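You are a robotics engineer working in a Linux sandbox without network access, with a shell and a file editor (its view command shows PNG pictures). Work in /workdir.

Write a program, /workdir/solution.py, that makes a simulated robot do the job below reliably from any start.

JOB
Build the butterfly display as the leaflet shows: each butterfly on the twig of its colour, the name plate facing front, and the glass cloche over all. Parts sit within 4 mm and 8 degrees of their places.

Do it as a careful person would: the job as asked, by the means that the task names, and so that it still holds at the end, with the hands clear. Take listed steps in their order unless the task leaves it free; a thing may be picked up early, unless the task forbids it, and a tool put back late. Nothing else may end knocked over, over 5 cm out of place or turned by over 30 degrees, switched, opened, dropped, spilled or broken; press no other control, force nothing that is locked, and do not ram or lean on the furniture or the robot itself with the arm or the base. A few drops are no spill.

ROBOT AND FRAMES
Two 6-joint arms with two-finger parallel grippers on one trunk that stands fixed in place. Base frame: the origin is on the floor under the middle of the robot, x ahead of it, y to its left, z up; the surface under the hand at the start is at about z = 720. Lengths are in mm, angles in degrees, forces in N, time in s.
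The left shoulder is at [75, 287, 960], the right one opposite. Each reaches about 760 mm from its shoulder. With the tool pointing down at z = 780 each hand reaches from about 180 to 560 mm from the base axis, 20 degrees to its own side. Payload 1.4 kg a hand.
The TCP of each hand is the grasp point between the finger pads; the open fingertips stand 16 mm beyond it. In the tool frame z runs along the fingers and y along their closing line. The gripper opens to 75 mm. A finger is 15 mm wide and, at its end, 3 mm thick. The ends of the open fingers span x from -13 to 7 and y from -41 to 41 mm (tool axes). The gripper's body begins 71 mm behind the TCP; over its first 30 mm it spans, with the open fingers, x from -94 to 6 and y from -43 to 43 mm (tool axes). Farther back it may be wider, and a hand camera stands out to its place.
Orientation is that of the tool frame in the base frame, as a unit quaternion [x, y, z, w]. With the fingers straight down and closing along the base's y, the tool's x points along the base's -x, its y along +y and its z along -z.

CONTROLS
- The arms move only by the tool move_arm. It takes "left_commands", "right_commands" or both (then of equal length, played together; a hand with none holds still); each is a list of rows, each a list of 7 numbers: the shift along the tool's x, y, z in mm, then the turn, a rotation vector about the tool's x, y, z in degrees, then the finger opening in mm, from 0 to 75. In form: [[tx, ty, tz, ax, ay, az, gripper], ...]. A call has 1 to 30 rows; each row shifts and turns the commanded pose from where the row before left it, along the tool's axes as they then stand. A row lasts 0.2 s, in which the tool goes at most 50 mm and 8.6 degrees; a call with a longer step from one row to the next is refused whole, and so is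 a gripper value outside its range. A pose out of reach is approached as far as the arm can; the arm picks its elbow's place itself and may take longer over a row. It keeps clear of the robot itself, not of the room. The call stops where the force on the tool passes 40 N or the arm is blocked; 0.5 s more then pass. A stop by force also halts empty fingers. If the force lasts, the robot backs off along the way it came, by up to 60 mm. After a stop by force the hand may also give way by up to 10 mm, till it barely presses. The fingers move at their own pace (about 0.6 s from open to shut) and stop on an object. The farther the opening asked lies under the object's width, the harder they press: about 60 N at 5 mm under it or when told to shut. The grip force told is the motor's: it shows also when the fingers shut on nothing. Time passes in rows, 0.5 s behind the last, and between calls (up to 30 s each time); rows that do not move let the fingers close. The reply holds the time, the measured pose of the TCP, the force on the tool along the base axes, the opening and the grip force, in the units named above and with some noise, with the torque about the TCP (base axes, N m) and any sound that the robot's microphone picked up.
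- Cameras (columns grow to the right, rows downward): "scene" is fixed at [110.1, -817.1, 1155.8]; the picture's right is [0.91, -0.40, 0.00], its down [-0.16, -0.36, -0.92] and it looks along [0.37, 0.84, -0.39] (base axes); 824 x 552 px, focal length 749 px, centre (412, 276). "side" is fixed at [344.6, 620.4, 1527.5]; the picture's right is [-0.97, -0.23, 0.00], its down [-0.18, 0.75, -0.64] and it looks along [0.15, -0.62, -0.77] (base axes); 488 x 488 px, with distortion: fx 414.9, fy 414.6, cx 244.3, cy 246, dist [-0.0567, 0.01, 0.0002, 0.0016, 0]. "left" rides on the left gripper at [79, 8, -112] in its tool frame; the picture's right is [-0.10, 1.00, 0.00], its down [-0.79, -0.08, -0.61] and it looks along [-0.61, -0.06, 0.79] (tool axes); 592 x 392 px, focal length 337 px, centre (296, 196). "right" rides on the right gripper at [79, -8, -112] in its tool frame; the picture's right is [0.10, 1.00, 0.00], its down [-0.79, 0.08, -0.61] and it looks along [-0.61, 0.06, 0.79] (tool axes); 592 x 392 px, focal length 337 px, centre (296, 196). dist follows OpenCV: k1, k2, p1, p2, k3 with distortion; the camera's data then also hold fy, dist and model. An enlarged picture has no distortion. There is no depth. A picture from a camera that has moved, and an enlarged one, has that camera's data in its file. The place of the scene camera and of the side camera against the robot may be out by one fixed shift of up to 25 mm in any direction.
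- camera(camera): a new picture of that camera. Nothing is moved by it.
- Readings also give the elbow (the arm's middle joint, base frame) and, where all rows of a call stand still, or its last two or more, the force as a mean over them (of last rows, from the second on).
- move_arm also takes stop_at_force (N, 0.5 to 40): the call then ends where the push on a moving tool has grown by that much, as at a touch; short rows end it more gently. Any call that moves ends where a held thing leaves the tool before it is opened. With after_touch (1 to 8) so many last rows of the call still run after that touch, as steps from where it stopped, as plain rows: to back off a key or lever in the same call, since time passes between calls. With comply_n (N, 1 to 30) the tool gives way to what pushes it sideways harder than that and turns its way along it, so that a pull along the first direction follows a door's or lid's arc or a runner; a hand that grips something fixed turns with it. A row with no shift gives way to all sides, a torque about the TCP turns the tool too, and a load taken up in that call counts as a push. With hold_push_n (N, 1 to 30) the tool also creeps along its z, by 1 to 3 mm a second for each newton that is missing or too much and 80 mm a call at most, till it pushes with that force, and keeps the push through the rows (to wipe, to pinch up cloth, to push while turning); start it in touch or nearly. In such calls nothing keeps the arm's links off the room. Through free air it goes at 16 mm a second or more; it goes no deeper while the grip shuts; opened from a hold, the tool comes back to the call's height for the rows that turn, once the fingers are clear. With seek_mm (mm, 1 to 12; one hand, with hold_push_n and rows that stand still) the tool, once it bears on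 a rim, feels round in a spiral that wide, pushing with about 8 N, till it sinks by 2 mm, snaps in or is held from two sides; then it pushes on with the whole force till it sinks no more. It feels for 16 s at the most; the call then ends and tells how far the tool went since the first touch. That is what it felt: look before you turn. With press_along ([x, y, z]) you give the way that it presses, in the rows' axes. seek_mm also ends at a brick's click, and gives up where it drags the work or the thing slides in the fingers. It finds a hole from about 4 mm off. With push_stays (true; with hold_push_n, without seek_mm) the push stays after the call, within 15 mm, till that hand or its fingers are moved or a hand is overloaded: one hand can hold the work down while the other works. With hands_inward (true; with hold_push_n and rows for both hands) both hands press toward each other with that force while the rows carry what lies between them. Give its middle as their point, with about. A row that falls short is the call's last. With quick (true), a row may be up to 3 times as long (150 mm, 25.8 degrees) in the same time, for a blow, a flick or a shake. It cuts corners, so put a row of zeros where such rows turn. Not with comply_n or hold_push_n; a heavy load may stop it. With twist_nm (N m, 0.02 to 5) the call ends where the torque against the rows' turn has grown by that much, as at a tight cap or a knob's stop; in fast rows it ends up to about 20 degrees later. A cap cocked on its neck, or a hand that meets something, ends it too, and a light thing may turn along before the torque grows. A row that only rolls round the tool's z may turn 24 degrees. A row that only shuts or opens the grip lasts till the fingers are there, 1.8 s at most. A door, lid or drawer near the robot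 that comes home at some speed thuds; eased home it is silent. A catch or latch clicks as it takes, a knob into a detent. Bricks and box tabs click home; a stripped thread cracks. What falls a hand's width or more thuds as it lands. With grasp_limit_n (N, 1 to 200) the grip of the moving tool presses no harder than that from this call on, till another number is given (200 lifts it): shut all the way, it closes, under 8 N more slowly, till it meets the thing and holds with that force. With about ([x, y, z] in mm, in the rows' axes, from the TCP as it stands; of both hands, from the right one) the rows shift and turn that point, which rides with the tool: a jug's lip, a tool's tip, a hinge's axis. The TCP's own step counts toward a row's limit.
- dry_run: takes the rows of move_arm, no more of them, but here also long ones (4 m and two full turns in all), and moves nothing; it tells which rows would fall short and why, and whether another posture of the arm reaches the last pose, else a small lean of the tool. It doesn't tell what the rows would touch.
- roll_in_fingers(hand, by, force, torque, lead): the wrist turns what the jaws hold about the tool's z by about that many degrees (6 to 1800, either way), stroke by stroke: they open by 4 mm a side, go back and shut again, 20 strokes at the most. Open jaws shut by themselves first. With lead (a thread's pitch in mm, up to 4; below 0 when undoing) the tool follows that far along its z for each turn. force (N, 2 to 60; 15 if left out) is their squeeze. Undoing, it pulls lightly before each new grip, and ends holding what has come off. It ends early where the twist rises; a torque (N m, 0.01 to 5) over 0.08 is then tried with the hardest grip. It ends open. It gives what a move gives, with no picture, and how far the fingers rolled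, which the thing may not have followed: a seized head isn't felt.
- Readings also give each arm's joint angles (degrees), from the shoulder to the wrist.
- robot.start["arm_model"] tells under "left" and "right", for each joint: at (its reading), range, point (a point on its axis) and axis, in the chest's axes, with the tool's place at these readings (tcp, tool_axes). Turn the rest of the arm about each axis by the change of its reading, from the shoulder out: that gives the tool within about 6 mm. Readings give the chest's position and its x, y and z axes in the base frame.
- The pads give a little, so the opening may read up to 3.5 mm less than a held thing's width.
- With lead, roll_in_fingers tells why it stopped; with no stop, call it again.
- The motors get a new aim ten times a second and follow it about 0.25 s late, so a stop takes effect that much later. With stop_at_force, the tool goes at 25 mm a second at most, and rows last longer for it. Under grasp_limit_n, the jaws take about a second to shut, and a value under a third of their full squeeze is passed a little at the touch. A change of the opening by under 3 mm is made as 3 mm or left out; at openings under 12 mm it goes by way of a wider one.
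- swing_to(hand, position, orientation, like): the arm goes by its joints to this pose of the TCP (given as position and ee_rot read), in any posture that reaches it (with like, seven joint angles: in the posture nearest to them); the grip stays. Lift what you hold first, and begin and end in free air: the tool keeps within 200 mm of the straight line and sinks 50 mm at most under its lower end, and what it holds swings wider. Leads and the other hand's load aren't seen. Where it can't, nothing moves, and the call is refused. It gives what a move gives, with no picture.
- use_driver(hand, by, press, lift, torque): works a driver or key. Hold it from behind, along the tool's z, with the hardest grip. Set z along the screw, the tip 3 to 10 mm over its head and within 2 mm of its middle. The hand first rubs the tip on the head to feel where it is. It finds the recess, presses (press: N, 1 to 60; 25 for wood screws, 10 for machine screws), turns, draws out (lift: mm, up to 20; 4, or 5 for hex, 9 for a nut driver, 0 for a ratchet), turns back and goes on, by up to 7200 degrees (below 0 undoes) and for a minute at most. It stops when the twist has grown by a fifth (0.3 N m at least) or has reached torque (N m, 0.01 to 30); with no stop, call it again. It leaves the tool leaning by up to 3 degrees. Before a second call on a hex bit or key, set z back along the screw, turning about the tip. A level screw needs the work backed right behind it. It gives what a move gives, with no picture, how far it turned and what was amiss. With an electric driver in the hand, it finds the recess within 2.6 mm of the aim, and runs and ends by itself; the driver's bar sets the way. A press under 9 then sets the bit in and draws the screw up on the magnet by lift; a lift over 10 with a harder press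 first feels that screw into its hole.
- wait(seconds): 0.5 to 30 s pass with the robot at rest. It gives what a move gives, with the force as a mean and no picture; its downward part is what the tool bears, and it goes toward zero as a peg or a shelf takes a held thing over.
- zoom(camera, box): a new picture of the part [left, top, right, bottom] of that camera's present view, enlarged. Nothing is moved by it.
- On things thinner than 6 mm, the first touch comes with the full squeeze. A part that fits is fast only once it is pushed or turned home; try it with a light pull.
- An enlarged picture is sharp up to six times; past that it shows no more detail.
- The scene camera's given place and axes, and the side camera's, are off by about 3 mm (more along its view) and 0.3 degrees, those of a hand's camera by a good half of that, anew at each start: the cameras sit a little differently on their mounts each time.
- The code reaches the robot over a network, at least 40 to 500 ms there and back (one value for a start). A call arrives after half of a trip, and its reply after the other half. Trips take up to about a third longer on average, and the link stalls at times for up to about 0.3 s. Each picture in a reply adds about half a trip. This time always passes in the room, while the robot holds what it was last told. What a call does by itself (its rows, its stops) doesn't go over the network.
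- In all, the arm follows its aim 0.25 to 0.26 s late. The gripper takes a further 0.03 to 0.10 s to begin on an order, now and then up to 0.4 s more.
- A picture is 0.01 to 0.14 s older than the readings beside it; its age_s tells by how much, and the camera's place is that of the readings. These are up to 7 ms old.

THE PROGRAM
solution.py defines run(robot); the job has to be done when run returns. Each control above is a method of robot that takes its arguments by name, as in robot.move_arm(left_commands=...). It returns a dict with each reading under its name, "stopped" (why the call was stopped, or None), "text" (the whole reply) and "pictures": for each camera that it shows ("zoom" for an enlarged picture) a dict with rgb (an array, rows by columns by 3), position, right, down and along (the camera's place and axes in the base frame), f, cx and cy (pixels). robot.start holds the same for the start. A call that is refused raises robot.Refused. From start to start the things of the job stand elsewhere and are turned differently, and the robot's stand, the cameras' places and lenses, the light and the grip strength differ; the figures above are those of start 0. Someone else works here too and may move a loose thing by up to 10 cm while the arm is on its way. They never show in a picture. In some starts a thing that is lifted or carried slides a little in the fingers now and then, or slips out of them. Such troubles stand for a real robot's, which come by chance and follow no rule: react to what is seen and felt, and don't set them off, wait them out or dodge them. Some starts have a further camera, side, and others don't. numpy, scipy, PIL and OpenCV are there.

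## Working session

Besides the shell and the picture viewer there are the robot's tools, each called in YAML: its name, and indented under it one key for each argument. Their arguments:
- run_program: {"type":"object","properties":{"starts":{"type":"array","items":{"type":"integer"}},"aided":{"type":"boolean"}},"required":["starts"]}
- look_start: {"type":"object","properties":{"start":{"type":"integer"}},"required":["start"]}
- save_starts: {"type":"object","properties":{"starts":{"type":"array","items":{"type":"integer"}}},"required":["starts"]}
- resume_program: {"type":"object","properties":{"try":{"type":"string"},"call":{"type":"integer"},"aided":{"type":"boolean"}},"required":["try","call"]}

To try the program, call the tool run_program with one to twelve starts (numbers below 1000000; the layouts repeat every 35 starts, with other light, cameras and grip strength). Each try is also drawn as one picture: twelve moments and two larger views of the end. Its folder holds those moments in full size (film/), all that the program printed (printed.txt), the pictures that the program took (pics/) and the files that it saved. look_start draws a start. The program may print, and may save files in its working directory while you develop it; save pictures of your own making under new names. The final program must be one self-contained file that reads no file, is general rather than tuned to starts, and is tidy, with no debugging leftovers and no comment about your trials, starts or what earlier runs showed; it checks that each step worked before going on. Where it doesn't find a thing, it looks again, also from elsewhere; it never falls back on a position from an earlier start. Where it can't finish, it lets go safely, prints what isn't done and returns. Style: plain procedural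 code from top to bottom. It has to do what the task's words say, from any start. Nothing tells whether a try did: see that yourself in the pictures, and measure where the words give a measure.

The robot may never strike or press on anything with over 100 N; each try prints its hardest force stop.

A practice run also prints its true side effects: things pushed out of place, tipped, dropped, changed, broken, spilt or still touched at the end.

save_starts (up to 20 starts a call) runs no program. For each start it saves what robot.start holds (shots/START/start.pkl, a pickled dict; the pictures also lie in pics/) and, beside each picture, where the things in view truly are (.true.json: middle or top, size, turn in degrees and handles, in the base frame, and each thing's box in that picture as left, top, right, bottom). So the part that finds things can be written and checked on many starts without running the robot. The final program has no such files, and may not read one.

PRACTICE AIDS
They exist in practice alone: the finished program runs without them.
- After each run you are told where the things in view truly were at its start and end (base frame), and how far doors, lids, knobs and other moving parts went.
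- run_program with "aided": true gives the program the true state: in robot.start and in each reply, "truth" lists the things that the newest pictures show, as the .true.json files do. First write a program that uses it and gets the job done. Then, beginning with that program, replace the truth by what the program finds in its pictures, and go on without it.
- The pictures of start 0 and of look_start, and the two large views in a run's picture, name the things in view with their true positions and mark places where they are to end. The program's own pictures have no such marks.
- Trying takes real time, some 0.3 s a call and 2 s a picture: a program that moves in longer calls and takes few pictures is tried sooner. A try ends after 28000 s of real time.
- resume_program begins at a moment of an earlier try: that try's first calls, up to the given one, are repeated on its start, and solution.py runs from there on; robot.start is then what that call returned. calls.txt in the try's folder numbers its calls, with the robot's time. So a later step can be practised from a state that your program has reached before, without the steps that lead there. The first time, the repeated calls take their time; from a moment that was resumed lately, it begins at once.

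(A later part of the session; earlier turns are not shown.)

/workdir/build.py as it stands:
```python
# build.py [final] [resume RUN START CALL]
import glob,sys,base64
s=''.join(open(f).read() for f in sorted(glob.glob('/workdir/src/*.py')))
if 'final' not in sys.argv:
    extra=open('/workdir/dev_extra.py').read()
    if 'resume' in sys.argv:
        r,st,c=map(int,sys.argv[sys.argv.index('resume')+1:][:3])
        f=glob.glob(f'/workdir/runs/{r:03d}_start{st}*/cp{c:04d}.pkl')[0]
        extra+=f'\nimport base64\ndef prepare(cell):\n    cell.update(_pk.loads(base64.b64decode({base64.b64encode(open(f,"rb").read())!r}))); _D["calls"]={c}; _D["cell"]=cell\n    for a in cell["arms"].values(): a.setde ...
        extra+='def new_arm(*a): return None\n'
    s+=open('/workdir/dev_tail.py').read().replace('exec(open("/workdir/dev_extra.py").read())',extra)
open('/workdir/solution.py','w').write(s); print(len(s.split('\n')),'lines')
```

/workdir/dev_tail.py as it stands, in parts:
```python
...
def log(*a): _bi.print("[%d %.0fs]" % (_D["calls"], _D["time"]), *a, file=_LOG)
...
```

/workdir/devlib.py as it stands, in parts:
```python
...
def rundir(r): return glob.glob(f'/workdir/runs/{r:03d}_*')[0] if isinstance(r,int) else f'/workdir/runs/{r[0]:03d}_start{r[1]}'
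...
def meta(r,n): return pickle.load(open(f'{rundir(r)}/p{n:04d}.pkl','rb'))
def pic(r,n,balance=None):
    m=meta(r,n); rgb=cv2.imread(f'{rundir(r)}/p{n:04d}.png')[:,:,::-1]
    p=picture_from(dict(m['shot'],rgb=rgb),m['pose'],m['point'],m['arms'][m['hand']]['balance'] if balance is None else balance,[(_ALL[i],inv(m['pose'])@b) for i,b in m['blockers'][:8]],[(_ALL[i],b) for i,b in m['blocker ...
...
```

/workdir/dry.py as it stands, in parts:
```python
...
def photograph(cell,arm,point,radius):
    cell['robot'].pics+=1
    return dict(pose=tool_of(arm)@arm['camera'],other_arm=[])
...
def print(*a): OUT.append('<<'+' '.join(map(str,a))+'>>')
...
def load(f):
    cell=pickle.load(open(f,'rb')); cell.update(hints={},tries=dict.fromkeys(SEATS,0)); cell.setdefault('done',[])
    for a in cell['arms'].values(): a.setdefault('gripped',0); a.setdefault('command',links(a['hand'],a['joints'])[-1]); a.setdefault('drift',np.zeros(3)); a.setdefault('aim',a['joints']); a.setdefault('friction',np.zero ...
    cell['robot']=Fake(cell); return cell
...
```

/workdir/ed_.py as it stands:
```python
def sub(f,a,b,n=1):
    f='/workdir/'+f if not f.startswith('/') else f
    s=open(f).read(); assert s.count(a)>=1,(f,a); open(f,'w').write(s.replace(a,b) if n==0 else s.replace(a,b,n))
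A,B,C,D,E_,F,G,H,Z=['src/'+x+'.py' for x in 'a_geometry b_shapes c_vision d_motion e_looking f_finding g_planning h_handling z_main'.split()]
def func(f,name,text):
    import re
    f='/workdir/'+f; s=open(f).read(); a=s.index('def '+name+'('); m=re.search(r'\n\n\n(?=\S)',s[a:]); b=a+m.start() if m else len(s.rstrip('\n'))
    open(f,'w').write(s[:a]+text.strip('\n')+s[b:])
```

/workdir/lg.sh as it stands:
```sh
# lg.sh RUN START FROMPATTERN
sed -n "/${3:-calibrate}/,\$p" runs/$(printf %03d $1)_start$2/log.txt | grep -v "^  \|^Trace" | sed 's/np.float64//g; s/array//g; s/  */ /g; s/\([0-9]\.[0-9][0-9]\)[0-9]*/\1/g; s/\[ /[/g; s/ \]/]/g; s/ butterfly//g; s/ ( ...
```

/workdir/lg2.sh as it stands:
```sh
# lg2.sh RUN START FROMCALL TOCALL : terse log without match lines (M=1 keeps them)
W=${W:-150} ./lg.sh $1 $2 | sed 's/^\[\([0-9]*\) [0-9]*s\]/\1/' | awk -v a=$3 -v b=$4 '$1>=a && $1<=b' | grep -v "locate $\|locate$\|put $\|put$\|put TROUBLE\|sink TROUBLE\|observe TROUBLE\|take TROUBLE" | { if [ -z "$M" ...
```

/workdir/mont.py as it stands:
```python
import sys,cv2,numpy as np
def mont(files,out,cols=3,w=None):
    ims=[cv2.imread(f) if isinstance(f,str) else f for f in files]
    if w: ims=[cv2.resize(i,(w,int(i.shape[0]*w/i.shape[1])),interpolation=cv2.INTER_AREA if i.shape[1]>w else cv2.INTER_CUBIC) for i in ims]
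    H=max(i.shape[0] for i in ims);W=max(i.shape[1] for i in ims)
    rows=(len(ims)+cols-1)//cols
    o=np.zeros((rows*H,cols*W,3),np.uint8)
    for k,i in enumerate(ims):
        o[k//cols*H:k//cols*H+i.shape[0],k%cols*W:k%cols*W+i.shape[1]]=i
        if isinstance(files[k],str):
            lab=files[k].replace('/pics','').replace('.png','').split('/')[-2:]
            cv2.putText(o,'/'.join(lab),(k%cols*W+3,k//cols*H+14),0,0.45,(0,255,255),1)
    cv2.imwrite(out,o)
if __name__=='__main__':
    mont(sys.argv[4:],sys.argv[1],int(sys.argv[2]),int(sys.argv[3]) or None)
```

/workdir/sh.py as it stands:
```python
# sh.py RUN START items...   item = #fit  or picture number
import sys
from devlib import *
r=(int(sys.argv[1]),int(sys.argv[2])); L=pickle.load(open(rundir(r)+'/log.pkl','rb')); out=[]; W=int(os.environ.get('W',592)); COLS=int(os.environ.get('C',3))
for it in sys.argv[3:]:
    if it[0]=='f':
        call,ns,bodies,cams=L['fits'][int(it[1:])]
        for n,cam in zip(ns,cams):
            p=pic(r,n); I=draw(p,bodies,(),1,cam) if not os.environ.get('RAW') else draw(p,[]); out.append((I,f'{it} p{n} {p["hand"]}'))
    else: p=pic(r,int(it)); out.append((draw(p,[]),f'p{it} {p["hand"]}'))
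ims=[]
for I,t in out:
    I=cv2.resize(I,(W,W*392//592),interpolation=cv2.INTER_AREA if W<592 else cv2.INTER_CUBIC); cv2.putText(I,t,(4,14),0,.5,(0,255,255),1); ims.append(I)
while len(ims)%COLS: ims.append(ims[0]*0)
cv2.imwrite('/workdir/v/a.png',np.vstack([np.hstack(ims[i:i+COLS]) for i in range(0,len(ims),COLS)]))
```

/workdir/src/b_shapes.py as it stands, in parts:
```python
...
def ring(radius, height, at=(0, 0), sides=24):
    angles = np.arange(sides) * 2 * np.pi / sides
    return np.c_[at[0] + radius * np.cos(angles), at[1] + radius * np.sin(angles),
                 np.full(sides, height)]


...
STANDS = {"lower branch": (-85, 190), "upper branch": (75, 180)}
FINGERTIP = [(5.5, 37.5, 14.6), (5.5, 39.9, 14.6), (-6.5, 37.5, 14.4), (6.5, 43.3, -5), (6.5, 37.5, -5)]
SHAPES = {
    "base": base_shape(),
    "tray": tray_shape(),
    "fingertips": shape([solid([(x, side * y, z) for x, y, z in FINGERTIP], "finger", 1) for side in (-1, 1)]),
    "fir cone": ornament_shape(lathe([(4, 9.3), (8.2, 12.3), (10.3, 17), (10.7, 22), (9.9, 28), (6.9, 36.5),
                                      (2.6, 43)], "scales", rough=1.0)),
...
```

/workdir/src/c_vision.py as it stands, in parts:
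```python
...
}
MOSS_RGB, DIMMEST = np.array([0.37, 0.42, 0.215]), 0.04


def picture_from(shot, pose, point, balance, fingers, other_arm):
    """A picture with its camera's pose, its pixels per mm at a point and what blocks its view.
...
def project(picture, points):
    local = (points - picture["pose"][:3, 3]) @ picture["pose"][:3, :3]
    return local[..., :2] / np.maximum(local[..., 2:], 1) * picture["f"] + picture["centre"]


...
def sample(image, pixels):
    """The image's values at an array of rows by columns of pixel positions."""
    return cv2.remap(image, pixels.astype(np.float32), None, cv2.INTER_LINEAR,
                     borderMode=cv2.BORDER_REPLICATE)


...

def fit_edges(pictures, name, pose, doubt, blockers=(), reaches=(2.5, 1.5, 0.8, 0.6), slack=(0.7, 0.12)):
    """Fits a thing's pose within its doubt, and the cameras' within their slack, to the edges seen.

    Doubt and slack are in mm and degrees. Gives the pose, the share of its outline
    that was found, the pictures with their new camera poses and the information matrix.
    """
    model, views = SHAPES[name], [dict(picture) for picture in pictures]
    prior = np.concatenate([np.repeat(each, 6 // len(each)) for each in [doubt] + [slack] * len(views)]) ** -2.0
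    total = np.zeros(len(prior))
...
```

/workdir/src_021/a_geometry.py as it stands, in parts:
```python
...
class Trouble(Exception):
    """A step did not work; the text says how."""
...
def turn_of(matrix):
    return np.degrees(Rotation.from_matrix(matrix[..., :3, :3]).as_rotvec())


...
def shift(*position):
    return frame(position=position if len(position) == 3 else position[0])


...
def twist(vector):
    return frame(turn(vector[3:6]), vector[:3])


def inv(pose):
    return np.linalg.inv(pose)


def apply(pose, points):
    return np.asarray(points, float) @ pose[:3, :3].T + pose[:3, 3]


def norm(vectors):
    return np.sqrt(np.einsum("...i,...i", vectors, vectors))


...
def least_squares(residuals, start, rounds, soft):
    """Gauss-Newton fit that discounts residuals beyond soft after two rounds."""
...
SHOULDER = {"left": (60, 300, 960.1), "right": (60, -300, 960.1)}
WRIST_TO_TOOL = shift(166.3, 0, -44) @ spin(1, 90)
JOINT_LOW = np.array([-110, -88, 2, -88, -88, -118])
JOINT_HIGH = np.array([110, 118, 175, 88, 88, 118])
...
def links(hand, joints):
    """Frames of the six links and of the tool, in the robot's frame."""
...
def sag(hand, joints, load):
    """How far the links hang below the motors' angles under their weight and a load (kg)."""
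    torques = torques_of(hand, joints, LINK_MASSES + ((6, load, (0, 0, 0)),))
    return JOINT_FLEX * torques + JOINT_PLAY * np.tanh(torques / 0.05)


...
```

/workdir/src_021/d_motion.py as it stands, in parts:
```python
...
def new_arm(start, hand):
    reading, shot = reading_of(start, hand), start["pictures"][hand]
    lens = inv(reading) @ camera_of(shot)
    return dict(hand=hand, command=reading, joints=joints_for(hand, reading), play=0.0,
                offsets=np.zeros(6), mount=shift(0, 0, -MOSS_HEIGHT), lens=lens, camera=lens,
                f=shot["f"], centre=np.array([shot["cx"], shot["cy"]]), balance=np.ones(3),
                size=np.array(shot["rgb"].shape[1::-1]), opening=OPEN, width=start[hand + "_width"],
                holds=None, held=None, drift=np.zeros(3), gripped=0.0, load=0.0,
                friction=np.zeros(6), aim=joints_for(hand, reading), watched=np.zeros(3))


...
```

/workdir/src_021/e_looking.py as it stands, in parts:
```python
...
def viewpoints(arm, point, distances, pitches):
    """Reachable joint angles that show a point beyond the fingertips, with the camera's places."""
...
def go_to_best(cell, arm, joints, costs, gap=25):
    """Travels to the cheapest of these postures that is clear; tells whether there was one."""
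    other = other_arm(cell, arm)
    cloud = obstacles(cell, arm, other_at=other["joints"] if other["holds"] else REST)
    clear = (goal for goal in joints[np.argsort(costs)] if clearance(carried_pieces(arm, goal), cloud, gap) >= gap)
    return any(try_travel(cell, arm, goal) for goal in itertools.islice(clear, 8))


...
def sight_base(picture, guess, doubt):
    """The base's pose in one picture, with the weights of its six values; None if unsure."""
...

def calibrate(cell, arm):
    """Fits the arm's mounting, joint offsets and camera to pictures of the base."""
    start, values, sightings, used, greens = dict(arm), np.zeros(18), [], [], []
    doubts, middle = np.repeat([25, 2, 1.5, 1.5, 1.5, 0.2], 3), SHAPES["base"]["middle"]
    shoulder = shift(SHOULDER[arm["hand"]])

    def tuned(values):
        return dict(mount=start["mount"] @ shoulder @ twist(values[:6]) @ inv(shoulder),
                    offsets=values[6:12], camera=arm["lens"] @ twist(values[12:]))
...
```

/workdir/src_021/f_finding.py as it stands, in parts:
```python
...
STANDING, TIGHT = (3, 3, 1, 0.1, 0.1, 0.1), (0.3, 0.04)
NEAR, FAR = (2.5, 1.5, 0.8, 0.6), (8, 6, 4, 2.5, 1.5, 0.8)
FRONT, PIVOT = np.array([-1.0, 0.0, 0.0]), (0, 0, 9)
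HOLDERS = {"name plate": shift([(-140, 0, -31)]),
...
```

```bash
cd /workdir && cat gather.py kin3.py br.py bo.py
```

```text
# gather.py run/start... : camera poses measured against the base (+branches) for all pictures that show it
exec(open('/workdir/devlib.py').read())
for a in sys.argv[1:]:
    r=tuple(map(int,a.split('/'))); ns=numbers(r); out=[]
    first=int(sorted(glob.glob(rundir(r)+'/cp*.pkl'))[0][-8:-4]); arms=meta(r,[n for n in ns if n<=first][-1])['arms']
    for n in ns[2:]:
        m=meta(r,n)
        if 'base' not in m['poses'] or norm(m['point'][:2])>100 or any(x['holds']=='cloche' for x in m['arms'].values()) or (n>first and ('cloche' not in m['poses'] or norm(m['poses']['cloche'][:2,3])<100)): continue
        arm=dict(arms[m['hand']],play=m['arms'][m['hand']]['play'],load=0); j=joints_for(arm['hand'],camera_of(m['shot'])@inv(arm['lens']))
        if any(o['hand']==m['hand'] and np.abs(o['j']-j).max()<2 for o in out): continue
        p=pic(r,n,arm['balance']); p['pose']=true_tool(arm,j)@arm['camera']
        if n<first:
            s=sight_base(p,np.eye(4),(8,1))
            if not s: continue
            cam=inv(s[0])@p['pose']; host='base'; mid=SHAPES['base']['middle']; W=s[1]; pose=s[0]; known=np.eye(4)
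        else:
            host='lower branch' if 'lower branch' in m['poses'] and norm(m['poses']['lower branch'][:2,3])<10 else 'base'
            if host!='base' and m['point'][2]>80: host='upper branch'
            if host not in m['poses'] or tilt_of(m['poses'][host])>1.5: continue
            known=m['poses'][host]; bl=standing_pieces(m,[host])+[x for e in m['arms'].values() if e['holds'] for x in placed_pieces(e['holds'],held_pose(e))]
            f=max((fit_edges([p],host,s,(8,.7),bl,slack=(.4,.04)) for s in (known,search([p],host,[known],(6,.1),bl)[0])),key=lambda f:f['support'])
            if f['support']<.75: continue
            pose=f['pose']; W=np.linalg.cholesky(inv(inv(f['information'])[:6,:6])).T; mid=middle_of(host,known)
        out.append(dict(n=n,hand=m['hand'],j=j,play=arm['play'],seen=inv(p['pose'])@pose@inv(known),W=W,mid=mid,cal=n<first,err=mid-apply(pose@inv(known),mid)))
    pickle.dump((arms,out),open('v/g%d_%d.pkl'%r,'wb')); print(a,len(out),flush=True)
exec(open('/workdir/devlib.py').read())
def jac(hand,q):
    F=links(hand,q); p=F[-1][...,:3,3]
    return np.stack([np.concatenate([np.cross(F[k][...,:3,a],p-F[k][...,:3,3])*np.pi/180,F[k][...,:3,a]],-1) for k,a in enumerate((2,1,1,1,2,0))],-1)
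def model(arm,B,v,q,play,kind):
    h=arm['hand']; bent=q+v[6:12]+sag(h,q,0); bent[:,0]+=play; T=links(h,bent)[-1]; s=v[:3]; w=np.ones(len(q)); L=v[18]
    if kind!='none':
        at=bent
        for it in range(6 if 'T' in kind else 1):
            dq=np.linalg.solve(jac(h,at),np.tile(np.r_[s,0,0,0],(len(q),1))[...,None])[...,0]
            size=np.abs(dq).max(1) if 'max' in kind else norm(dq)
            w=np.minimum(1,L/(size+1e-9)) if 'hard' in kind else np.tanh(size/L)*L/(size+1e-9)
            at=bent+dq*w[:,None]
        if 'lin' in kind: T=links(h,at)[-1]; w=0*w
    sh=shift(SHOULDER[h])
    return inv(B)@sh@shift(w[:,None]*s)@twist(np.r_[0,0,0,v[3:6]])@inv(sh)@T@arm['lens']@twist(v[12:18])
def fit(f,h,kind,L=8):
    arms,D=pickle.load(open(f'v/g{f}.pkl','rb')); B=true_base(int(f.split('_')[1])); arm=arms[h]; D=[d for d in D if d['hand']==h]
    q,play,seen,W,mid=(np.array([d[k] for d in D]) for k in ('j','play','seen','W','mid'))
    def err(v):
        b=model(arm,B,v,q,play,kind)@seen; return np.c_[(b[:,:3,:3]@mid[...,None])[...,0]+b[:,:3,3]-mid,turn_of(b)]
    doubts=np.r_[np.repeat([25,2,3,3,1.5,.2],3),5]; v0=np.r_[np.zeros(18),L]
    res=lambda v:np.r_[(W@err(v)[...,None]).ravel(),(v-v0)/doubts]
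    A=inv(shift(SHOULDER[h]))@B@arm['mount']@shift(SHOULDER[h])
    v=least_squares(res,np.r_[show(A),arm['offsets'],np.zeros(6),L],10,2.5); r=res(v)
    return v,np.mean(np.log(1+(r/2.5)**2))*6.25,err(v)
if __name__=='__main__':
  for f,h in (('21_18','right'),('20_18','right'),('21_13','left')):
    for kind in ('none','hard max','hard norm','soft max','hard max lin','hard max lin T','hard norm lin T','soft max lin T'):
        v,c,e=fit(f,h,kind); print(f,kind,'%.2f'%c,'e%.1f'%np.percentile(norm(e[:,:3]),90),v.round(1))
# br.py run/start ... : per-picture registration benchmark on the pictures of observe
exec(open('/workdir/devlib.py').read())
def cases(r):
    L=pickle.load(open(rundir(r)+'/log.pkl','rb'))
    for call,ns,bodies,cams in L['fits']:
        host=bodies[0]['name']
        if host in ('base','tray',*STANDS) and len(ns)==2:
            m=meta(r,ns[0]); arm=m['arms'][m['hand']]
            if arm['holds'] and arm['holds'] not in (host,'cloche'): yield ns,host,m,arm
if __name__=='__main__':
  for a in sys.argv[1:]:
    r=tuple(map(int,a.split('/'))); n=0; rows=[]
    for ns,host,m,arm in cases(r):
        cell=dict(poses=m['poses']); bl=standing_pieces(cell,[host])+placed_pieces(arm['holds'],held_pose(arm)); known=m['poses'][host]
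        for k,i in enumerate(ns):
            p=pic(r,i); f=host_fit([p],host,known,bl); n+=1
            if f['support']<0.66:
                mid=held_pose(arm)[:3,3]
                d=lambda f:(apply(f['pictures'][0]['pose']@inv(p['pose']),mid)-apply(f['pose']@inv(known),mid)).round().astype(int)
                t=time.time(); g=host_fit([p],host,known,bl,FAR)
                s=search([p],host,[known],(6,0.1),bl)[0]; h=host_fit([p],host,s,bl); t1=time.time()-t
                t=time.time(); grid=[shift(p['pose'][:3,:3]@x)@known for x in np.r_[ring(4,0,sides=6),ring(8,0,sides=12)]]
                e=max((host_fit([p],host,s,bl) for s in grid),key=lambda f:f['support'])
                print(a,i,'own' if k==0 else 'wat',host[:5],arm['holds'][:5],int(f['sought'][0]),' '.join('%s %.2f%s'%(w,x['support'],str(d(x)).replace('  ',' ')) for w,x in (('near',f),('far',g),('col',h),('grid',e))),'%.1f %.1f'%(t1,time.time()-t),flush=True)
    print(a,n)
# bo.py run/start ... : replays observe on logged pictures; deviation of the in-hand foot from each grip's median
exec(open('/workdir/devlib.py').read())
import re
_fe=fit_edges; LAST={}
def fit_edges(pictures,name,*a,**k):
    r=_fe(pictures,name,*a,**k); LAST.setdefault(name,[]).append(r); return r
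only=os.environ.get('N'); out=[]; FITS={}
for a in sys.argv[1:]:
    r=tuple(map(int,a.split('/'))); L=open(rundir(r)+'/log.txt').read().split('\n'); ep=0; rec=[]
    for i,l in enumerate(L):
        if ' take width' in l: ep+=1
        m=re.search(r'registered #\d+ \[(.*?)\] ([a-z ]+?) (s\d|NONE)',l)
        if not m: continue
        j=i+1
        while ' match ' in L[j]: j+=1
        if ' observe ' not in L[j]: continue
        ns=list(map(int,m[1].split(','))); host=m[2]; M=meta(r,ns[-1]); arm=M['arms'][meta(r,ns[0])['hand']]; name=arm['holds']
        if only and not re.search(only,name+' '+str(ns[-1])): continue
        cell=dict(arms=M['arms'],poses=M['poses'],done=[n for n,p in M['poses'].items() if n in SEATS and norm(p[:2,3])<80])
        pics=[pic(r,n) for n in ns]; pictures_of=lambda *a:pics; LAST.clear(); t=time.time()
        try: pose,drift=observe(cell,arm,host,SEATS[name][1])
        except Trouble as e: print(a,ns[-1],name,'TROUBLE',e); continue
        f=[f for f in LAST[name] if np.allclose(f['pose'],pose)][0]
        FITS[r,ns[-1]]=(ns,[dict(name=name,pose=pose),dict(name=host,pose=cell['poses'][host])],[p['pose'] for p in f['pictures']])
        rec.append((ep,name,ns[-1],inv(shift(drift)@tool_of(arm))@pose,f['support'],max(x['support'] for x in LAST[host] if len(x['pictures'])>1) if len(LAST[host][-1]['pictures'])>1 else 0,tilt_of(cell['poses'][host]),time.time()-t,(inv(cell['poses'][host]@SEATS[name][1])@pose)[:3,3]))
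    for e in sorted({x[0] for x in rec}):
        R=[x for x in rec if x[0]==e]; feet=np.array([x[3][:3,3] for x in R]); d=norm(feet-np.median(feet,axis=0))
        out+=[(x[1].split()[-1],dd,x[4],x[7]) for x,dd in zip(R,d)]
        bad=[f'{x[2]}:{dd:.1f} s{x[4]:.2f} h{x[5]:.2f} t{x[6]:.0f}'+(f' {x[8].round(1)}' if only else '') for x,dd in zip(R,d) if dd>2 or x[6]>2 or x[5]<.55 or os.environ.get('V')]
        if bad: print(a,R[0][1][:6],len(R),'|',' | '.join(bad))
for k in sorted({o[0] for o in out}):
    X=np.array([o[1:] for o in out if o[0]==k]); print(k,len(X),'dev',np.percentile(X[:,0],[50,80,95]).round(2),'>2: %d'%(X[:,0]>2).sum(),'sup',np.percentile(X[:,1],[2,10,50]).round(2),'t%.1f'%X[:,2].mean())
pickle.dump(FITS,open('v/bo.pkl','wb'))
```

```bash
cd /workdir && M=1 W=170 ./lg2.sh 21 13 850 975 | cut -c1-190 | head -60
```

```text
850 follow_base [0. 0. 0. 0. 0. 0.] fit [-1. -0.2 0. 0. -0. 0.1] s0.88
850 registered #248 [843, 845, 848, 850] base s0.89 tilt 0.0 yaw 0.0 [1. -0.4 -0.2] [1.5 0.9 -0.7] [0.3 -0.2 -0.2] [1.3 -0.1 -0.4]
850 match #249 [843, 845, 848, 850] fir cone [-31.8 -44.1 -9.1 -6.3 -1.8 90.] d[0.2 -0.7 -0.8 -1.6 1.1 0.6] r0.86 s0.91
850 is_seated fir cone True [2.2 -1.1 -0.4 -6.3 -1.8 90.]
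850 registered #250 [843, 845, 848, 850] base s0.88 tilt 0.0 yaw 0.0 [1. -0.4 -0.2] [1.5 0.9 -0.7] [0.3 -0.2 -0.2] [1.3 -0.1 -0.4]
850 match #251 [843, 845, 848, 850] snail [-34.8 -0.6 -8.1 -9.2 0.5 -120.1] d[-1.2 -0. -0.2 0.6 3.7 0.7] r0.79 s0.89
850 is_seated snail True [-0.8 -0.6 0.6 -9.2 0.5 -120.1]
850 registered #252 [843, 845, 848, 850] base s0.88 tilt 0.0 yaw 0.0 [0.9 -0.4 -0.2] [1.5 0.9 -0.7] [0.3 -0.2 -0.2] [1.3 -0.1 -0.4]
850 match #253 [843, 845, 848, 850] toadstool [-37.4 42.7 -9. -4.1 5.6 -83.5] d[0.1 0.6 -0.2 1.3 0.3 -0.9] r0.80 s0.80
850 is_seated toadstool True [-3.4 -0.3 -0.3 -4.1 5.6 -83.5]
850 registered #254 [843, 845, 848, 850] base s0.88 tilt 0.0 yaw 0.0 [0.9 -0.4 -0.2] [1.5 0.9 -0.7] [0.3 -0.2 -0.2] [1.3 -0.1 -0.4]
850 match #255 [843, 845, 848, 850] name plate [-59.1 0.6 -8.7 -0.2 -0.1 0.2] d[0.2 -0.3 -0.1 -0.4 -0.1 -0.1] r0.66 s0.96
850 is_seated name plate True [0.4 0.6 0.3 -0.2 -0.1 0.2]
850 registered #256 [843, 845, 848, 850] lower branch s0.86 tilt 0.9 yaw -0.8 [0.4 -0.2 0.9] [0.5 0.9 0.8] [0.7 0.3 -0.2] [-0. 0.1 1.1]
850 match #257 [843, 845, 848, 850] blue [5.6 52. 22.3 3.6 -2.5 -0.7] d[0.7 0.4 0.3 5.1 1.9 1.1] r0.64 s0.65
850 is_seated blue True [1.3 0.1 0.6 3.4 -1.6 0.1]
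850 registered #258 [843, 845, 848, 850] lower branch s0.87 tilt 0.9 yaw -0.8 [0.4 -0.2 0.9] [0.5 0.9 0.8] [0.7 0.3 -0.2] [-0.1 0.1 1.1]
850 match #259 [843, 845, 848, 850] white [46. 25.2 22. 0.5 -1.6 -1.2] d[1. 0.7 -0.4 3.5 1.2 2.3] r0.58 s0.74
850 is_seated white True [1.3 0.5 -0.2 0.3 -0.7 -0.4]
850 registered #260 [843, 845, 848, 850] lower branch s0.87 tilt 0.9 yaw -0.8 [0.5 -0.2 0.8] [0.5 0.9 0.8] [0.7 0.3 -0.3] [-0.1 0.1 1.2]
850 match #261 [843, 845, 848, 850] green [48.1 -27. 23.3 -2.8 -4.9 1.7] d[3.6 -1.2 1.3 -6.1 -3.9 1.5] r0.43 s0.43
850 is_seated green True [4.2 -0.9 1.1 -2.9 -4. 2.5]
850 registered #262 [843, 845, 848, 850] lower branch s0.86 tilt 1.0 yaw -0.8 [0.4 -0.1 0.8] [0.6 0.9 0.6] [0.6 0.3 -0.2] [-0.1 0.1 1.1]
850 match #263 [843, 845, 848, 850] orange [3.3 -51.8 22.5 2.6 2.1 -0.4] d[0.5 0.2 1.1 2.6 4. -0.1] r0.72 s0.73
850 is_seated orange True [0.4 0.3 1.1 2.5 3.1 0.3]
850 registered #264 [843, 845, 848, 850] upper branch s0.85 tilt 0.3 yaw -0.3 [-1.2 0.4 0.5] [-1.3 1.5 0.6] [-1.4 0.4 0.2] [-0.4 0.5 -0.2]
850 match #265 [843, 845, 848, 850] pink [23.5 33.6 75.4 2.9 2.5 -0.4] d[-1.1 -0.7 -0.3 2.9 -1.3 2.] r0.68 s0.73
850 is_seated pink True [-1.1 -0.2 0.2 3. 2.2 -0.1]
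850 registered #266 [843, 845, 848, 850] upper branch s0.85 tilt 0.3 yaw -0.3 [-1.2 0.5 0.5] [-1.4 1.6 0.7] [-1.4 0.4 0.2] [-0.5 0.6 -0.1]
850 match #267 [843, 845, 848, 850] yellow [-23.1 29.5 75.4 -3.3 2.3 -1.8] d[-0.2 0.4 -0.5 -0.4 -0.7 -0.5] r0.76 s0.73
850 is_seated yellow True [0.3 -0.4 -0. -3.2 2.1 -1.6]
850 registered #268 [843, 845, 848, 850] upper branch s0.85 tilt 0.2 yaw -0.3 [-1.3 0.5 0.5] [-1.4 1.5 0.7] [-1.5 0.4 0.2] [-0.5 0.6 -0.1]
850 match #269 [843, 845, 848, 850] purple [3.9 0. 94.8 3.5 -1.8 -0.6] d[0.1 -0.3 -0.3 5.2 1.1 0.6] r0.70 s0.70
850 is_seated purple True [0.6 0.1 -0.1 3.6 -2. -0.4]
850 registered #270 [843, 845, 848, 850] upper branch s0.85 tilt 0.3 yaw -0.3 [-1.3 0.5 0.5] [-1.4 1.5 0.7] [-1.5 0.4 0.2] [-0.5 0.6 -0.1]
850 match #271 [843, 845, 848, 850] teal [24.1 -34.1 74.8 1.3 -2. 0.5] d[-0.7 0.1 -0.3 -0.1 -4.4 -0.2] r0.58 s0.66
850 is_seated teal True [-0.2 -0.1 -0.4 1.4 -2.3 0.8]
850 registered #272 [843, 845, 848, 850] upper branch s0.85 tilt 0.3 yaw -0.3 [-1.3 0.5 0.5] [-1.4 1.5 0.7] [-1.5 0.4 0.2] [-0.5 0.6 -0.1]
850 match #273 [843, 845, 848, 850] red [-22.8 -29.8 75.2 -0.1 1.1 -0.9] d[0.2 0.1 0.2 -0.1 -0.4 -0.5] r0.75 s0.71
850 is_seated red True [0.9 -0.1 -0.2 -0. 0.8 -0.7]
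850 review
850 ===== cloche
857 match #274 [852, 854, 857] cloche [56. 347. -37.3 -0.3 0.4 0.] d[-0.7 -3.6 0.3 -0.1 0.1 -0.] r0.72 s0.79
857 guesses cloche [0.72] (([57., 347., 69.]), 'tilt 0')
857 is_seated cloche False [56.5 347.1 -28.9 -0.1 0.2 0.]
857 plan cloche merit -3 left [2 -4 200] y-60 p70
859 match #275 [859] cloche [54.9 345.4 -34.9 -0.1 0.2 0.] d[-1.6 -1.8 2.4 0. -0. 0.] r0.68 s0.76
862 match #276 [862] cloche [55.5 344.9 -33.7 -0.1 0.2 0.] d[0.6 -0.5 1.2 0. 0. -0.] r0.67 s0.76
862 is_seated cloche False [55.5 344.9 -25.4 -0.1 0.2 0.]
872 take width 25.5
880 registered #277 [877, 878, 880] base s0.76 tilt 0.0 yaw 0.0 [-0. 0. -0.] [0.9 -0. 0.3] [0.8 0.2 0.5]
880 fit_held #278 s0.59 d[-2.4 0.5 0.3 -0.6 0.1 0.]
880 observe off [-2.9 -0.3 184.7 -0.6 0.2 -0.] drift [-0.4 0. -0.]
885 registered #279 [882, 883, 885] base s0.73 tilt 0.0 yaw 0.0 [0. 0. -0.] [1. 0.2 0.5] [2.3 0.2 -0.8]
885 fit_held #280 s0.61 d[-1.1 0.5 0.4 -0.1 0.3 0.]
885 observe off [-1.6 1.3 185.8 -0.5 0.4 -0.4] drift [0.1 0.3 -0.]
895 registered #281 [892, 893, 895] base s0.80 tilt 0.0 yaw 0.0 [0. 0. -0.] [2.3 0.2 -0.8] [-0.2 1. 0.2]
895 fit_held #282 s0.51 d[1. -0.9 -0.8 -1. -0.2 -0.]
895 observe off [2. -1.6 148.1 -1.4 -0.1 -0.2] drift [0.3 0.2 -0.]
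908 registered #283 [905, 906, 908] base s0.64 tilt 0.0 yaw 0.0 [-0.1 0.1 0.] [0.5 1.1 -0.] [-0.5 -1.2 1.4]
```

```bash
cd /workdir && python3 sh.py 21 13 946 947 949 && cp v/a.png v/a1.png && python3 sh.py 21 0 1010 1011 1013 && python3 -c "
import cv2,numpy as np
cv2.imwrite('/workdir/v/a.png',np.vstack([cv2.imread('/workdir/v/a1.png'),cv2.imread('/workdir/v/a.png')]))"
```

```text
Traceback (most recent call last):
  File "/workdir/sh.py", line 10, in <module>
    else: p=pic(r,int(it)); out.append((draw(p,[]),f'p{it} {p["hand"]}'))
            ~~~^^^^^^^^^^^
  File "/workdir/devlib.py", line 29, in pic
    m=meta(r,n); rgb=cv2.imread(f'{rundir(r)}/p{n:04d}.png')[:,:,::-1]
  File "/workdir/devlib.py", line 27, in meta
    def meta(r,n): return pickle.load(open(f'{rundir(r)}/p{n:04d}.pkl','rb'))
                                      ~~~~^^^^^^^^^^^^^^^^^^^^^^^^^^^^^^^^^^
FileNotFoundError: [Errno 2] No such file or directory: '/workdir/runs/021_start13/p0946.pkl'
```

```bash
cd /workdir && M=1 W=170 ./lg2.sh 21 13 908 975 | cut -c1-170 | head -40; ls runs/021_start13 | grep -v "^p[0-9]\|^cp" ; ls runs/021_start13/p09*.png | tr '\n' ' ' | sed 's#runs/021_start13/##g'
```

```text
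908 registered #283 [905, 906, 908] base s0.64 tilt 0.0 yaw 0.0 [-0.1 0.1 0.] [0.5 1.1 -0.] [-0.5 -1.2 1.4]
908 fit_held #284 s0.55 d[0.5 0.1 0.6 0.4 -0.5 -0.]
908 observe off [1. 0. 106.1 0.2 -0.5 -0.1] drift [-0.6 0.5 0.]
918 registered #285 [915, 916, 918] base s0.64 tilt 0.0 yaw 0.0 [-0.1 -0. 0.] [-1.3 0.1 -0.] [-0.3 -0.1 0.8]
918 fit_held #286 s0.57 d[0.1 -0.1 -0.4 0.1 0.1 -0.]
918 observe off [-0.5 -0.1 57.8 0.7 -0.1 0.1] drift [-0.2 -0. -0.]
929 registered #287 [926, 927, 929] base s0.53 tilt 0.0 yaw 0.0 [-0.1 -0. -0.] [0. -0.1 0.7] [0.3 -1. 0.7]
929 fit_held #288 s0.61 d[0.8 0.3 -0.3 0.2 -0.3 0.]
929 observe off [2. -0.8 24.9 0.6 -0.6 0.1] drift [-0.1 -0. 0.]
936 registered #289 [933, 934, 936] base s0.59 tilt 0.0 yaw 0.0 [-0.1 -0. 0.] [0.5 -0.6 0.7] [-0.4 1.2 1.1]
936 fit_held #290 s0.79 d[0.3 -0.3 1.1 0.7 0.1 -0.]
936 observe off [0.1 -0. 1.4 1. 0.1 -0.4] drift [-0. -0. -0.]
940 registered #291 [937, 938, 940] base s0.58 tilt 0.0 yaw 0.0 [-0.1 0. -0.] [-0.3 0.7 0.7] [0.6 -0.8 0.7]
940 fit_held #292 s0.71 d[0.2 -0.5 1.2 0.7 0.2 -0.]
940 observe off [0. -0.2 1.6 1. 0.1 -0.4] drift [-0. 0. -0.]
940 sink [-0.3 0.2 0.4]
944 ===== cloche
951 registered #293 [947, 949, 951] base s0.42 tilt 0.0 yaw 0.0 [-0.5 -1. 1.] [0.3 -0.6 0.2] [0.5 -0.6 0.4]
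951 match #294 [947, 949, 951] cloche [0. 0. -8.3 0. 0. 0.] d[0. 0. 0. 0. 0. 0.] r0.00 s0.00
951 guesses cloche [0.2] (([-99., 140., 70.]), 'tilt 0')
957 guesses cloche [0.16] (([-106., 346., 69.]), 'tilt 0')
963 guesses cloche [0.09] (([-121., 123., 70.]), 'tilt 0')
970 guesses cloche [0.15] (([-150., 91., 71.]), 'tilt 0')
calls.txt
film
film.png
log.pkl
log.txt
pics
printed.txt
solution.py
p0905.png p0906.png p0908.png p0915.png p0916.png p0918.png p0926.png p0927.png p0929.png p0933.png p0934.png p0936.png p0937.png p0938.png p0940.png p0947.png p0949.png p0951.png p0953.png p0955.png p0957.png p0959.png p0961.png p0963.png p0966.png p0968.png p0970.png p0973.png p0975.png p0977.png p0980.png p0982.png p0984.png p0986.png p0988.png p0990.png p0992.png p0994.png p0996.png p0998.png 
```

```bash
cd /workdir && python3 sh.py 21 13 f292 947 949 951
```

```text
(no output)
```

View /workdir/v/a.png

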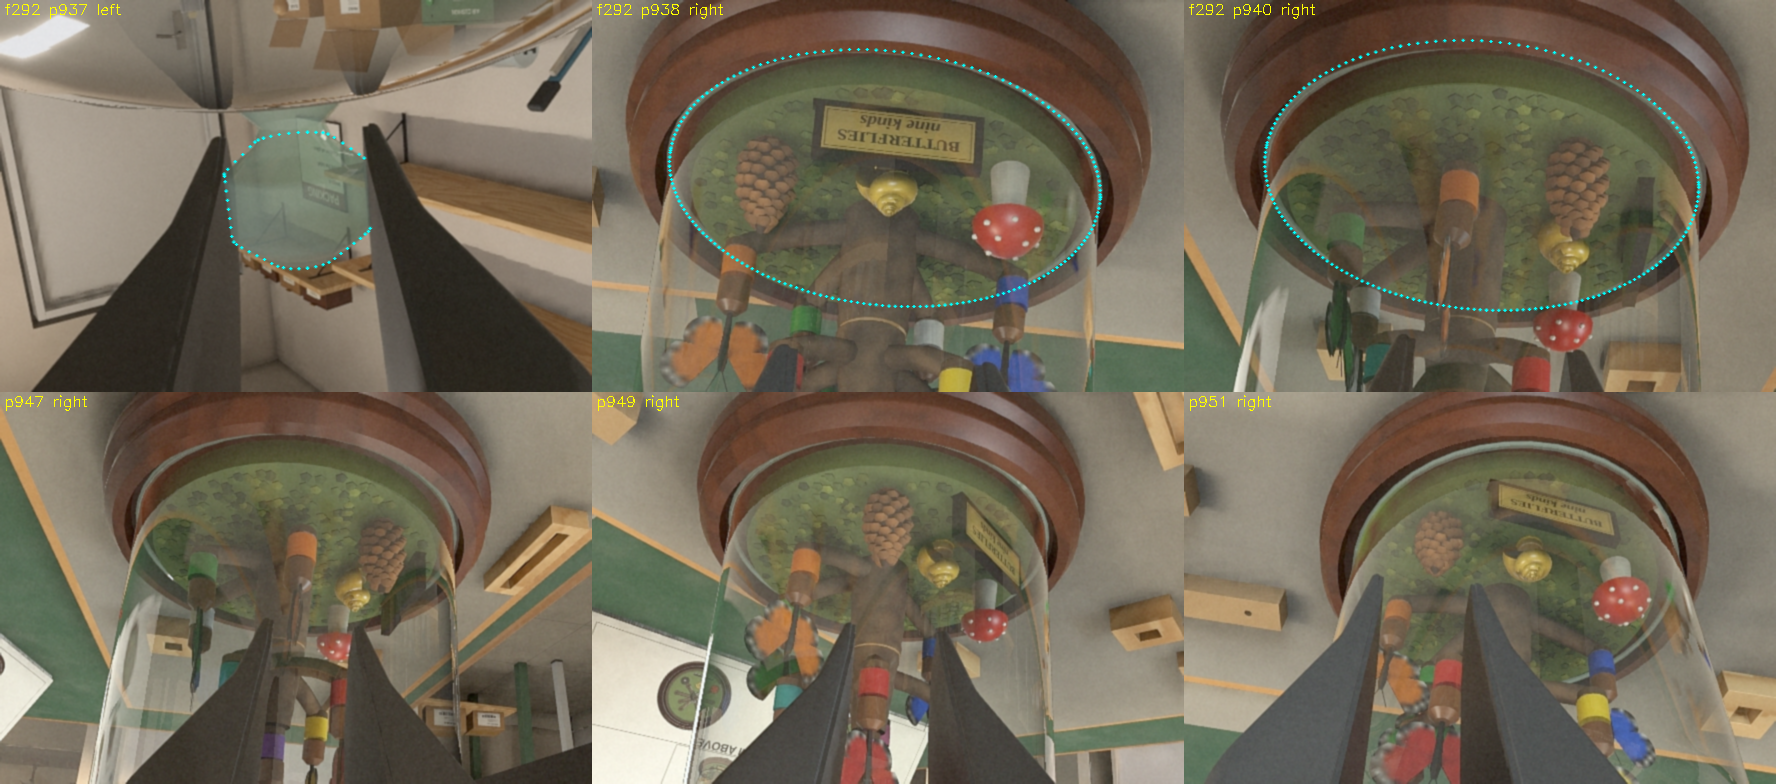

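```bash
cd /workdir && cat > e1.py <<'EOF'
from ed_ import *
func(A,'true_tool','''
def shortfall(arm, joints):
    """The share of the tool's constant lead over its readings that an almost straight arm loses."""
    first, bend = np.radians(joints[..., 0]), np.radians(joints[..., 2] - STRAIGHT_ELBOW)
    outward = np.abs(arm["lead"][0] * np.cos(first) + arm["lead"][1] * np.sin(first))
    kept = np.clip(22.5 * np.sin(bend) / (outward + 1e-6), 0, 1)
    return shift(np.multiply.outer(kept - 1, np.r_[arm["lead"], 0]))


def true_tool(arm, joints):
    """Where the tool truly is in the table frame at these motor angles."""
    bent = joints + arm["offsets"] + sag(arm["hand"], joints, arm["load"])
    bent[..., 0] += arm["play"]
    return arm["mount"] @ shortfall(arm, joints) @ links(arm["hand"], bent)[-1]
''')
sub(A,'JOINT_LOW =','STRAIGHT_ELBOW = 13.8\nJOINT_LOW =')
sub(D,'offsets=np.zeros(6), mount','offsets=np.zeros(6), lead=np.zeros(2), mount')
sub(B,'FINGERTIP = [(5.5, 37.5, 14.6), (5.5, 39.9, 14.6), (-6.5, 37.5, 14.4), (6.5, 43.3, -5), (6.5, 37.5, -5)]','FINGERTIP = [(5.5, 37.5, 15.7), (5.5, 39.9, 15.7), (-6.5, 37.5, 15.5), (6.5, 43.3, -3.9), (6.5, 37.5, -3.9)]')
func(E_,'calibrate','''
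def fit_arm(arm, start, sightings, pictures):
    """Fits an arm's mounting, joint offsets, camera and lead to sightings of the base and of its fingertips."""
    shoulder, middle, tips = shift(SHOULDER[arm["hand"]]), SHAPES["base"]["middle"], SHAPES["fingertips"]["middle"]
    joints, play, seen, weights = map(np.array, zip(*sightings))
    views = [dict(picture, pose=arm["lens"], fingers=[], other_arm=[]) for picture in pictures]
    fingers = fit_edges(views, "fingertips", np.eye(4), (4, 0.01), reaches=FAR + (0.6, 0.6), slack=(0.05, 0.01))
    tips_seen = apply(inv(arm["lens"]) @ fingers["pose"], tips)
    tip_weights = (fingers["support"] > 0.4) / np.array([0.3, 0.3, 0.7])
    doubts = np.r_[np.repeat([25, 2, 1.5, 2.5, 1.5, 0.2], 3), 4, 4]

    def tuned(values):
        return dict(mount=start @ shoulder @ twist(values[:6]) @ inv(shoulder), offsets=values[6:12],
                    camera=arm["lens"] @ twist(values[12:18]), lead=values[18:] + values[9:11] * (4.2, -1.5))

    def residuals(values):
        trial = dict(arm, play=play, **tuned(values))
        bases = true_tool(trial, joints) @ trial["camera"] @ seen
        errors = np.c_[bases[:, :3, :3] @ middle + bases[:, :3, 3] - middle, turn_of(bases)]
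        return np.r_[(weights @ errors[..., None]).ravel(), values / doubts,
                     (apply(inv(trial["camera"]), tips) - tips_seen) * tip_weights]

    arm.update(tuned(least_squares(residuals, np.zeros(20), 7, 2.5)))


def calibrate(cell, arm):
    """Learns an arm's errors and its camera's colour cast from pictures of the base in ten postures."""
    start, sightings, pictures, greens = arm["mount"], [], [], []
    while len(sightings) < 10:
        if len(pictures) > 18:
            raise Trouble("the %s camera does not see the base well" % arm["hand"])
        early = len(sightings) < 2
        joints, eyes = viewpoints(arm, np.zeros(3), (330, 400) if early else (250, 320, 400), (-8, 4, 16, 28, 38))
        tips = true_tool(arm, joints)[:, 2, 3]
        costs = np.abs(joints - arm["joints"]).max(axis=1) / 8 + 1000 * (tips < (150 if early else 100))
        if pictures:
            costs -= np.min([norm((joints - each["joints"]) * (2, 1, 1, 1, 1, 0.5)) for each in pictures], axis=0)
        any(go_to_best(cell, arm, joints, costs, gap) for gap in ((50, 35, 25) if early else (25,)))
        picture = photograph(cell, arm, np.zeros(3), 130 if early else 95)
        sighting = sight_base(picture, np.eye(4), (15, 2) if len(sightings) < 3 else (5, 1))
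        pictures.append(picture)
        if sighting:
            sightings.append((picture["joints"], picture["play"], inv(picture["pose"]) @ sighting[0], sighting[1]))
            fit_arm(arm, start, sightings, pictures)
            moss = project(picture, apply(sighting[0], ring(55, 0)))
            greens.append(np.exp(np.median(sample(picture["log"], moss[None])[0], axis=0)) - DIMMEST)
    arm["balance"] = MOSS_RGB / np.median(greens, axis=0)
''')
sub(F,'NEAR, FAR = (2.5, 1.5, 0.8, 0.6), (8, 6, 4, 2.5, 1.5, 0.8)\n','')
sub(C,'MOSS_RGB, DIMMEST = np.array([0.37, 0.42, 0.215]), 0.04\n','MOSS_RGB, DIMMEST = np.array([0.37, 0.42, 0.215]), 0.04\n# how far from the expected outline edges are sought, round by round\nNEAR, FAR = (2.5, 1.5, 0.8, 0.6), (8, 6, 4, 2.5, 1.5, 0.8)\n')
sub(C,'reaches=(2.5, 1.5, 0.8, 0.6), slack','reaches=NEAR, slack')
sub('devlib.py',"def meta(r,n): return pickle.load(open(f'{rundir(r)}/p{n:04d}.pkl','rb'))","def meta(r,n):\n    m=pickle.load(open(f'{rundir(r)}/p{n:04d}.pkl','rb'))\n    for a in m['arms'].values(): a.setdefault('lead',np.zeros(2))\n    return m")
sub('dry.py',"a.setdefault('gripped',0);","a.setdefault('gripped',0); a.setdefault('lead',np.zeros(2));")
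sub('build.py','a.setdefault("gripped",0);','a.setdefault("gripped",0); a.setdefault("lead",np.zeros(2));')
EOF
python3 e1.py; ls v/g*.pkl
cat > recal.py <<'EOF'
# recal.py run/start... : redo the calibration from logged pictures; errors at the later pictures (v/g*.pkl)
exec(open('/workdir/devlib.py').read())
def recal(r):
    arms,D=pickle.load(open('v/g%d_%d.pkl'%r,'rb')); L=open(rundir(r)+'/log.txt').read().split('\n')
    ends=[int(l[1:].split()[0]) for l in L if 'calibrate' in l]; out={}
    for h,lo,hi in (('right',0,ends[0]),('left',ends[0],ends[1])):
        cal=[d for d in D if d['hand']==h and lo<d['n']<=hi]; late=[d for d in D if d['hand']==h and not d['cal']]
        arm=dict(arms[h],lead=np.zeros(2),load=0); new=dict(arm); start=meta(r,cal[0]['n'])['arms'][h]['mount']; t=time.time()
        fit_arm(new,start,[(d['j'],d['play'],d['seen'],d['W']) for d in cal],[pic(r,d['n'],np.ones(3)) for d in cal]); t=time.time()-t
        def err(a): return np.array([apply(true_tool(dict(a,play=d['play']),d['j'])@a['camera']@d['seen'],d['mid'])-d['mid'] for d in late]).reshape(-1,3)
        e0,e1=norm(err(arm)),norm(err(new)); out[h]=new
        if __name__=='__main__' and len(late): print(r,h,len(cal),len(late),'old',np.percentile(e0,[50,90,100]).round(1),'new',np.percentile(e1,[50,90,100]).round(1),'lead',new['lead'].round(1),'off',new['offsets'].round(1),'cam',(inv(new['lens'])@new['camera'])[:3,3].round(1),'q3min %.0f'%min(d['j'][2] for d in cal),'%.1fs'%t)
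    return out
if __name__=='__main__':
    for a in sys.argv[1:]: recal(tuple(map(int,a.split('/'))))
EOF
python3 recal.py $(ls v/g*_*.pkl | sed 's#v/g##; s#.pkl##; s#_#/#')
```

```text
v/g20_0.pkl
v/g20_15.pkl
v/g20_18.pkl
v/g20_2.pkl
v/g20_7.pkl
v/g21_0.pkl
v/g21_13.pkl
v/g21_18.pkl
v/g21_3.pkl
(20, 0) right 10 63 old [1.1 2.3 3.8] new [1.  2.3 3.8] lead [-5.2 -1.6] off [-0.1 -0.2  0.5 -1.2  1.  -0.1] cam [ 1.9  0.  -0.4] q3min 39 0.3s
(20, 0) left 10 41 old [0.9 1.4 2.4] new [0.9 1.5 2.4] lead [4.5 2.7] off [ 0.2  0.  -0.2  1.1 -1.8 -0.2] cam [0.2 1.1 0.2] q3min 41 0.3s
(20, 15) right 11 43 old [1.  1.5 2.1] new [0.8 1.3 2.3] lead [-10.5   3.1] off [-1.1 -0.3 -0.  -2.5 -2.  -4.1] cam [0.4 1.1 0.5] q3min 55 0.3s
(20, 15) left 10 20 old [1.7 2.3 5.6] new [1.4 2.3 5. ] lead [2.9 1.6] off [-1.2 -0.1  0.3  0.7 -1.   1.5] cam [ 1.7 -0.2  0.5] q3min 37 0.3s
(20, 18) right 10 29 old [ 3.3  8.7 16.9] new [2.5 3.6 4.4] lead [21.8 -7.6] off [ 2.1 -0.1  0.3  4.1  1.   3.5] cam [-0.1 -0.8  4.2] q3min 42 0.3s
(20, 18) left 10 28 old [1.6 2.2 2.7] new [1.4 2.2 2.8] lead [-0.2 -5.1] off [ 0.8  0.2  0.5 -0.   3.4 -2.9] cam [ 3.   0.3 -3. ] q3min 54 0.3s
(20, 2) right 10 54 old [1.1 1.8 4.3] new [1.2 1.7 3.9] lead [2.  0.1] off [ 0.6  0.4  0.2  0.5 -0.1  1.8] cam [0.4 1.  2. ] q3min 38 0.3s
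(20, 2) left 10 25 old [1.  1.9 4.1] new [1.  1.6 4.4] lead [6.5 0.5] off [ 0.7 -0.   0.   1.6 -0.3 -1.6] cam [ 2.4  0.2 -0.7] q3min 38 0.3s
(20, 7) right 9 57 old [0.7 1.8 2.3] new [0.8 1.5 2.3] lead [15.8  2.5] off [ 0.7 -0.5  0.1  3.8 -1.6  1.6] cam [3.1 0.7 2.1] q3min 78 0.3s
(20, 7) left 11 30 old [0.9 2.1 3.9] new [0.9 2.1 4.2] lead [-11.8   3.9] off [ 0.7 -0.8 -0.2 -2.8 -2.6 -1.9] cam [ 1.7  0.4 -2.3] q3min 39 0.3s
(21, 0) right 10 46 old [1.3 2.4 3.7] new [1.3 2.5 3.7] lead [-5.7 -1.6] off [-0.1 -0.2  0.6 -1.4  1.  -0. ] cam [ 1.9  0.1 -0.4] q3min 40 0.3s
(21, 0) left 10 31 old [1.  2.2 3.3] new [0.9 2.2 3.3] lead [4.6 2.7] off [ 0.2 -0.1 -0.2  1.1 -1.8 -0.2] cam [0.2 0.9 0. ] q3min 41 0.3s
(21, 13) right 10 49 old [1.2 2.  2.7] new [1.  1.9 2.6] lead [-15.7   0.5] off [-0.6 -0.4  0.4 -3.7 -0.4 -0.4] cam [ 0.5  1.2 -2.7] q3min 51 0.3s
(21, 13) left 10 22 old [2.9 5.3 6.2] new [1.9 2.7 5. ] lead [ 9.4 -5.7] off [-0.7  0.3  0.2  2.4  2.4 -1.8] cam [-0.2  1.  -3.9] q3min 40 0.3s
(21, 18) right 10 67 old [ 3.1 12.5 16.2] new [2.2 4.1 7.8] lead [22.4 -9.9] off [ 1.7 -0.   0.6  3.9  1.   3.5] cam [-0.3 -0.7  3.7] q3min 43 0.3s
(21, 18) left 10 24 old [0.9 1.5 7.4] new [1.1 1.8 7.3] lead [ 0.  -5.1] off [ 0.8  0.5  0.3  0.   3.4 -2.8] cam [ 3.1  0.6 -3.2] q3min 54 0.3s
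(21, 3) right 10 3 old [1.  1.3 1.4] new [1.1 1.5 1.6] lead [ 0.7 -0.2] off [0.3 0.3 0.5 0.2 0.1 0.9] cam [ 0.6 -2.1  1.7] q3min 36 0.3s
(21, 3) left 10 10 old [1.2 2.1 2.3] new [1.3 1.9 2. ] lead [-1.1 -1.4] off [ 0.3  0.2  0.2 -0.3  0.9  1. ] cam [3.1 0.8 0.3] q3min 38 0.3s
```

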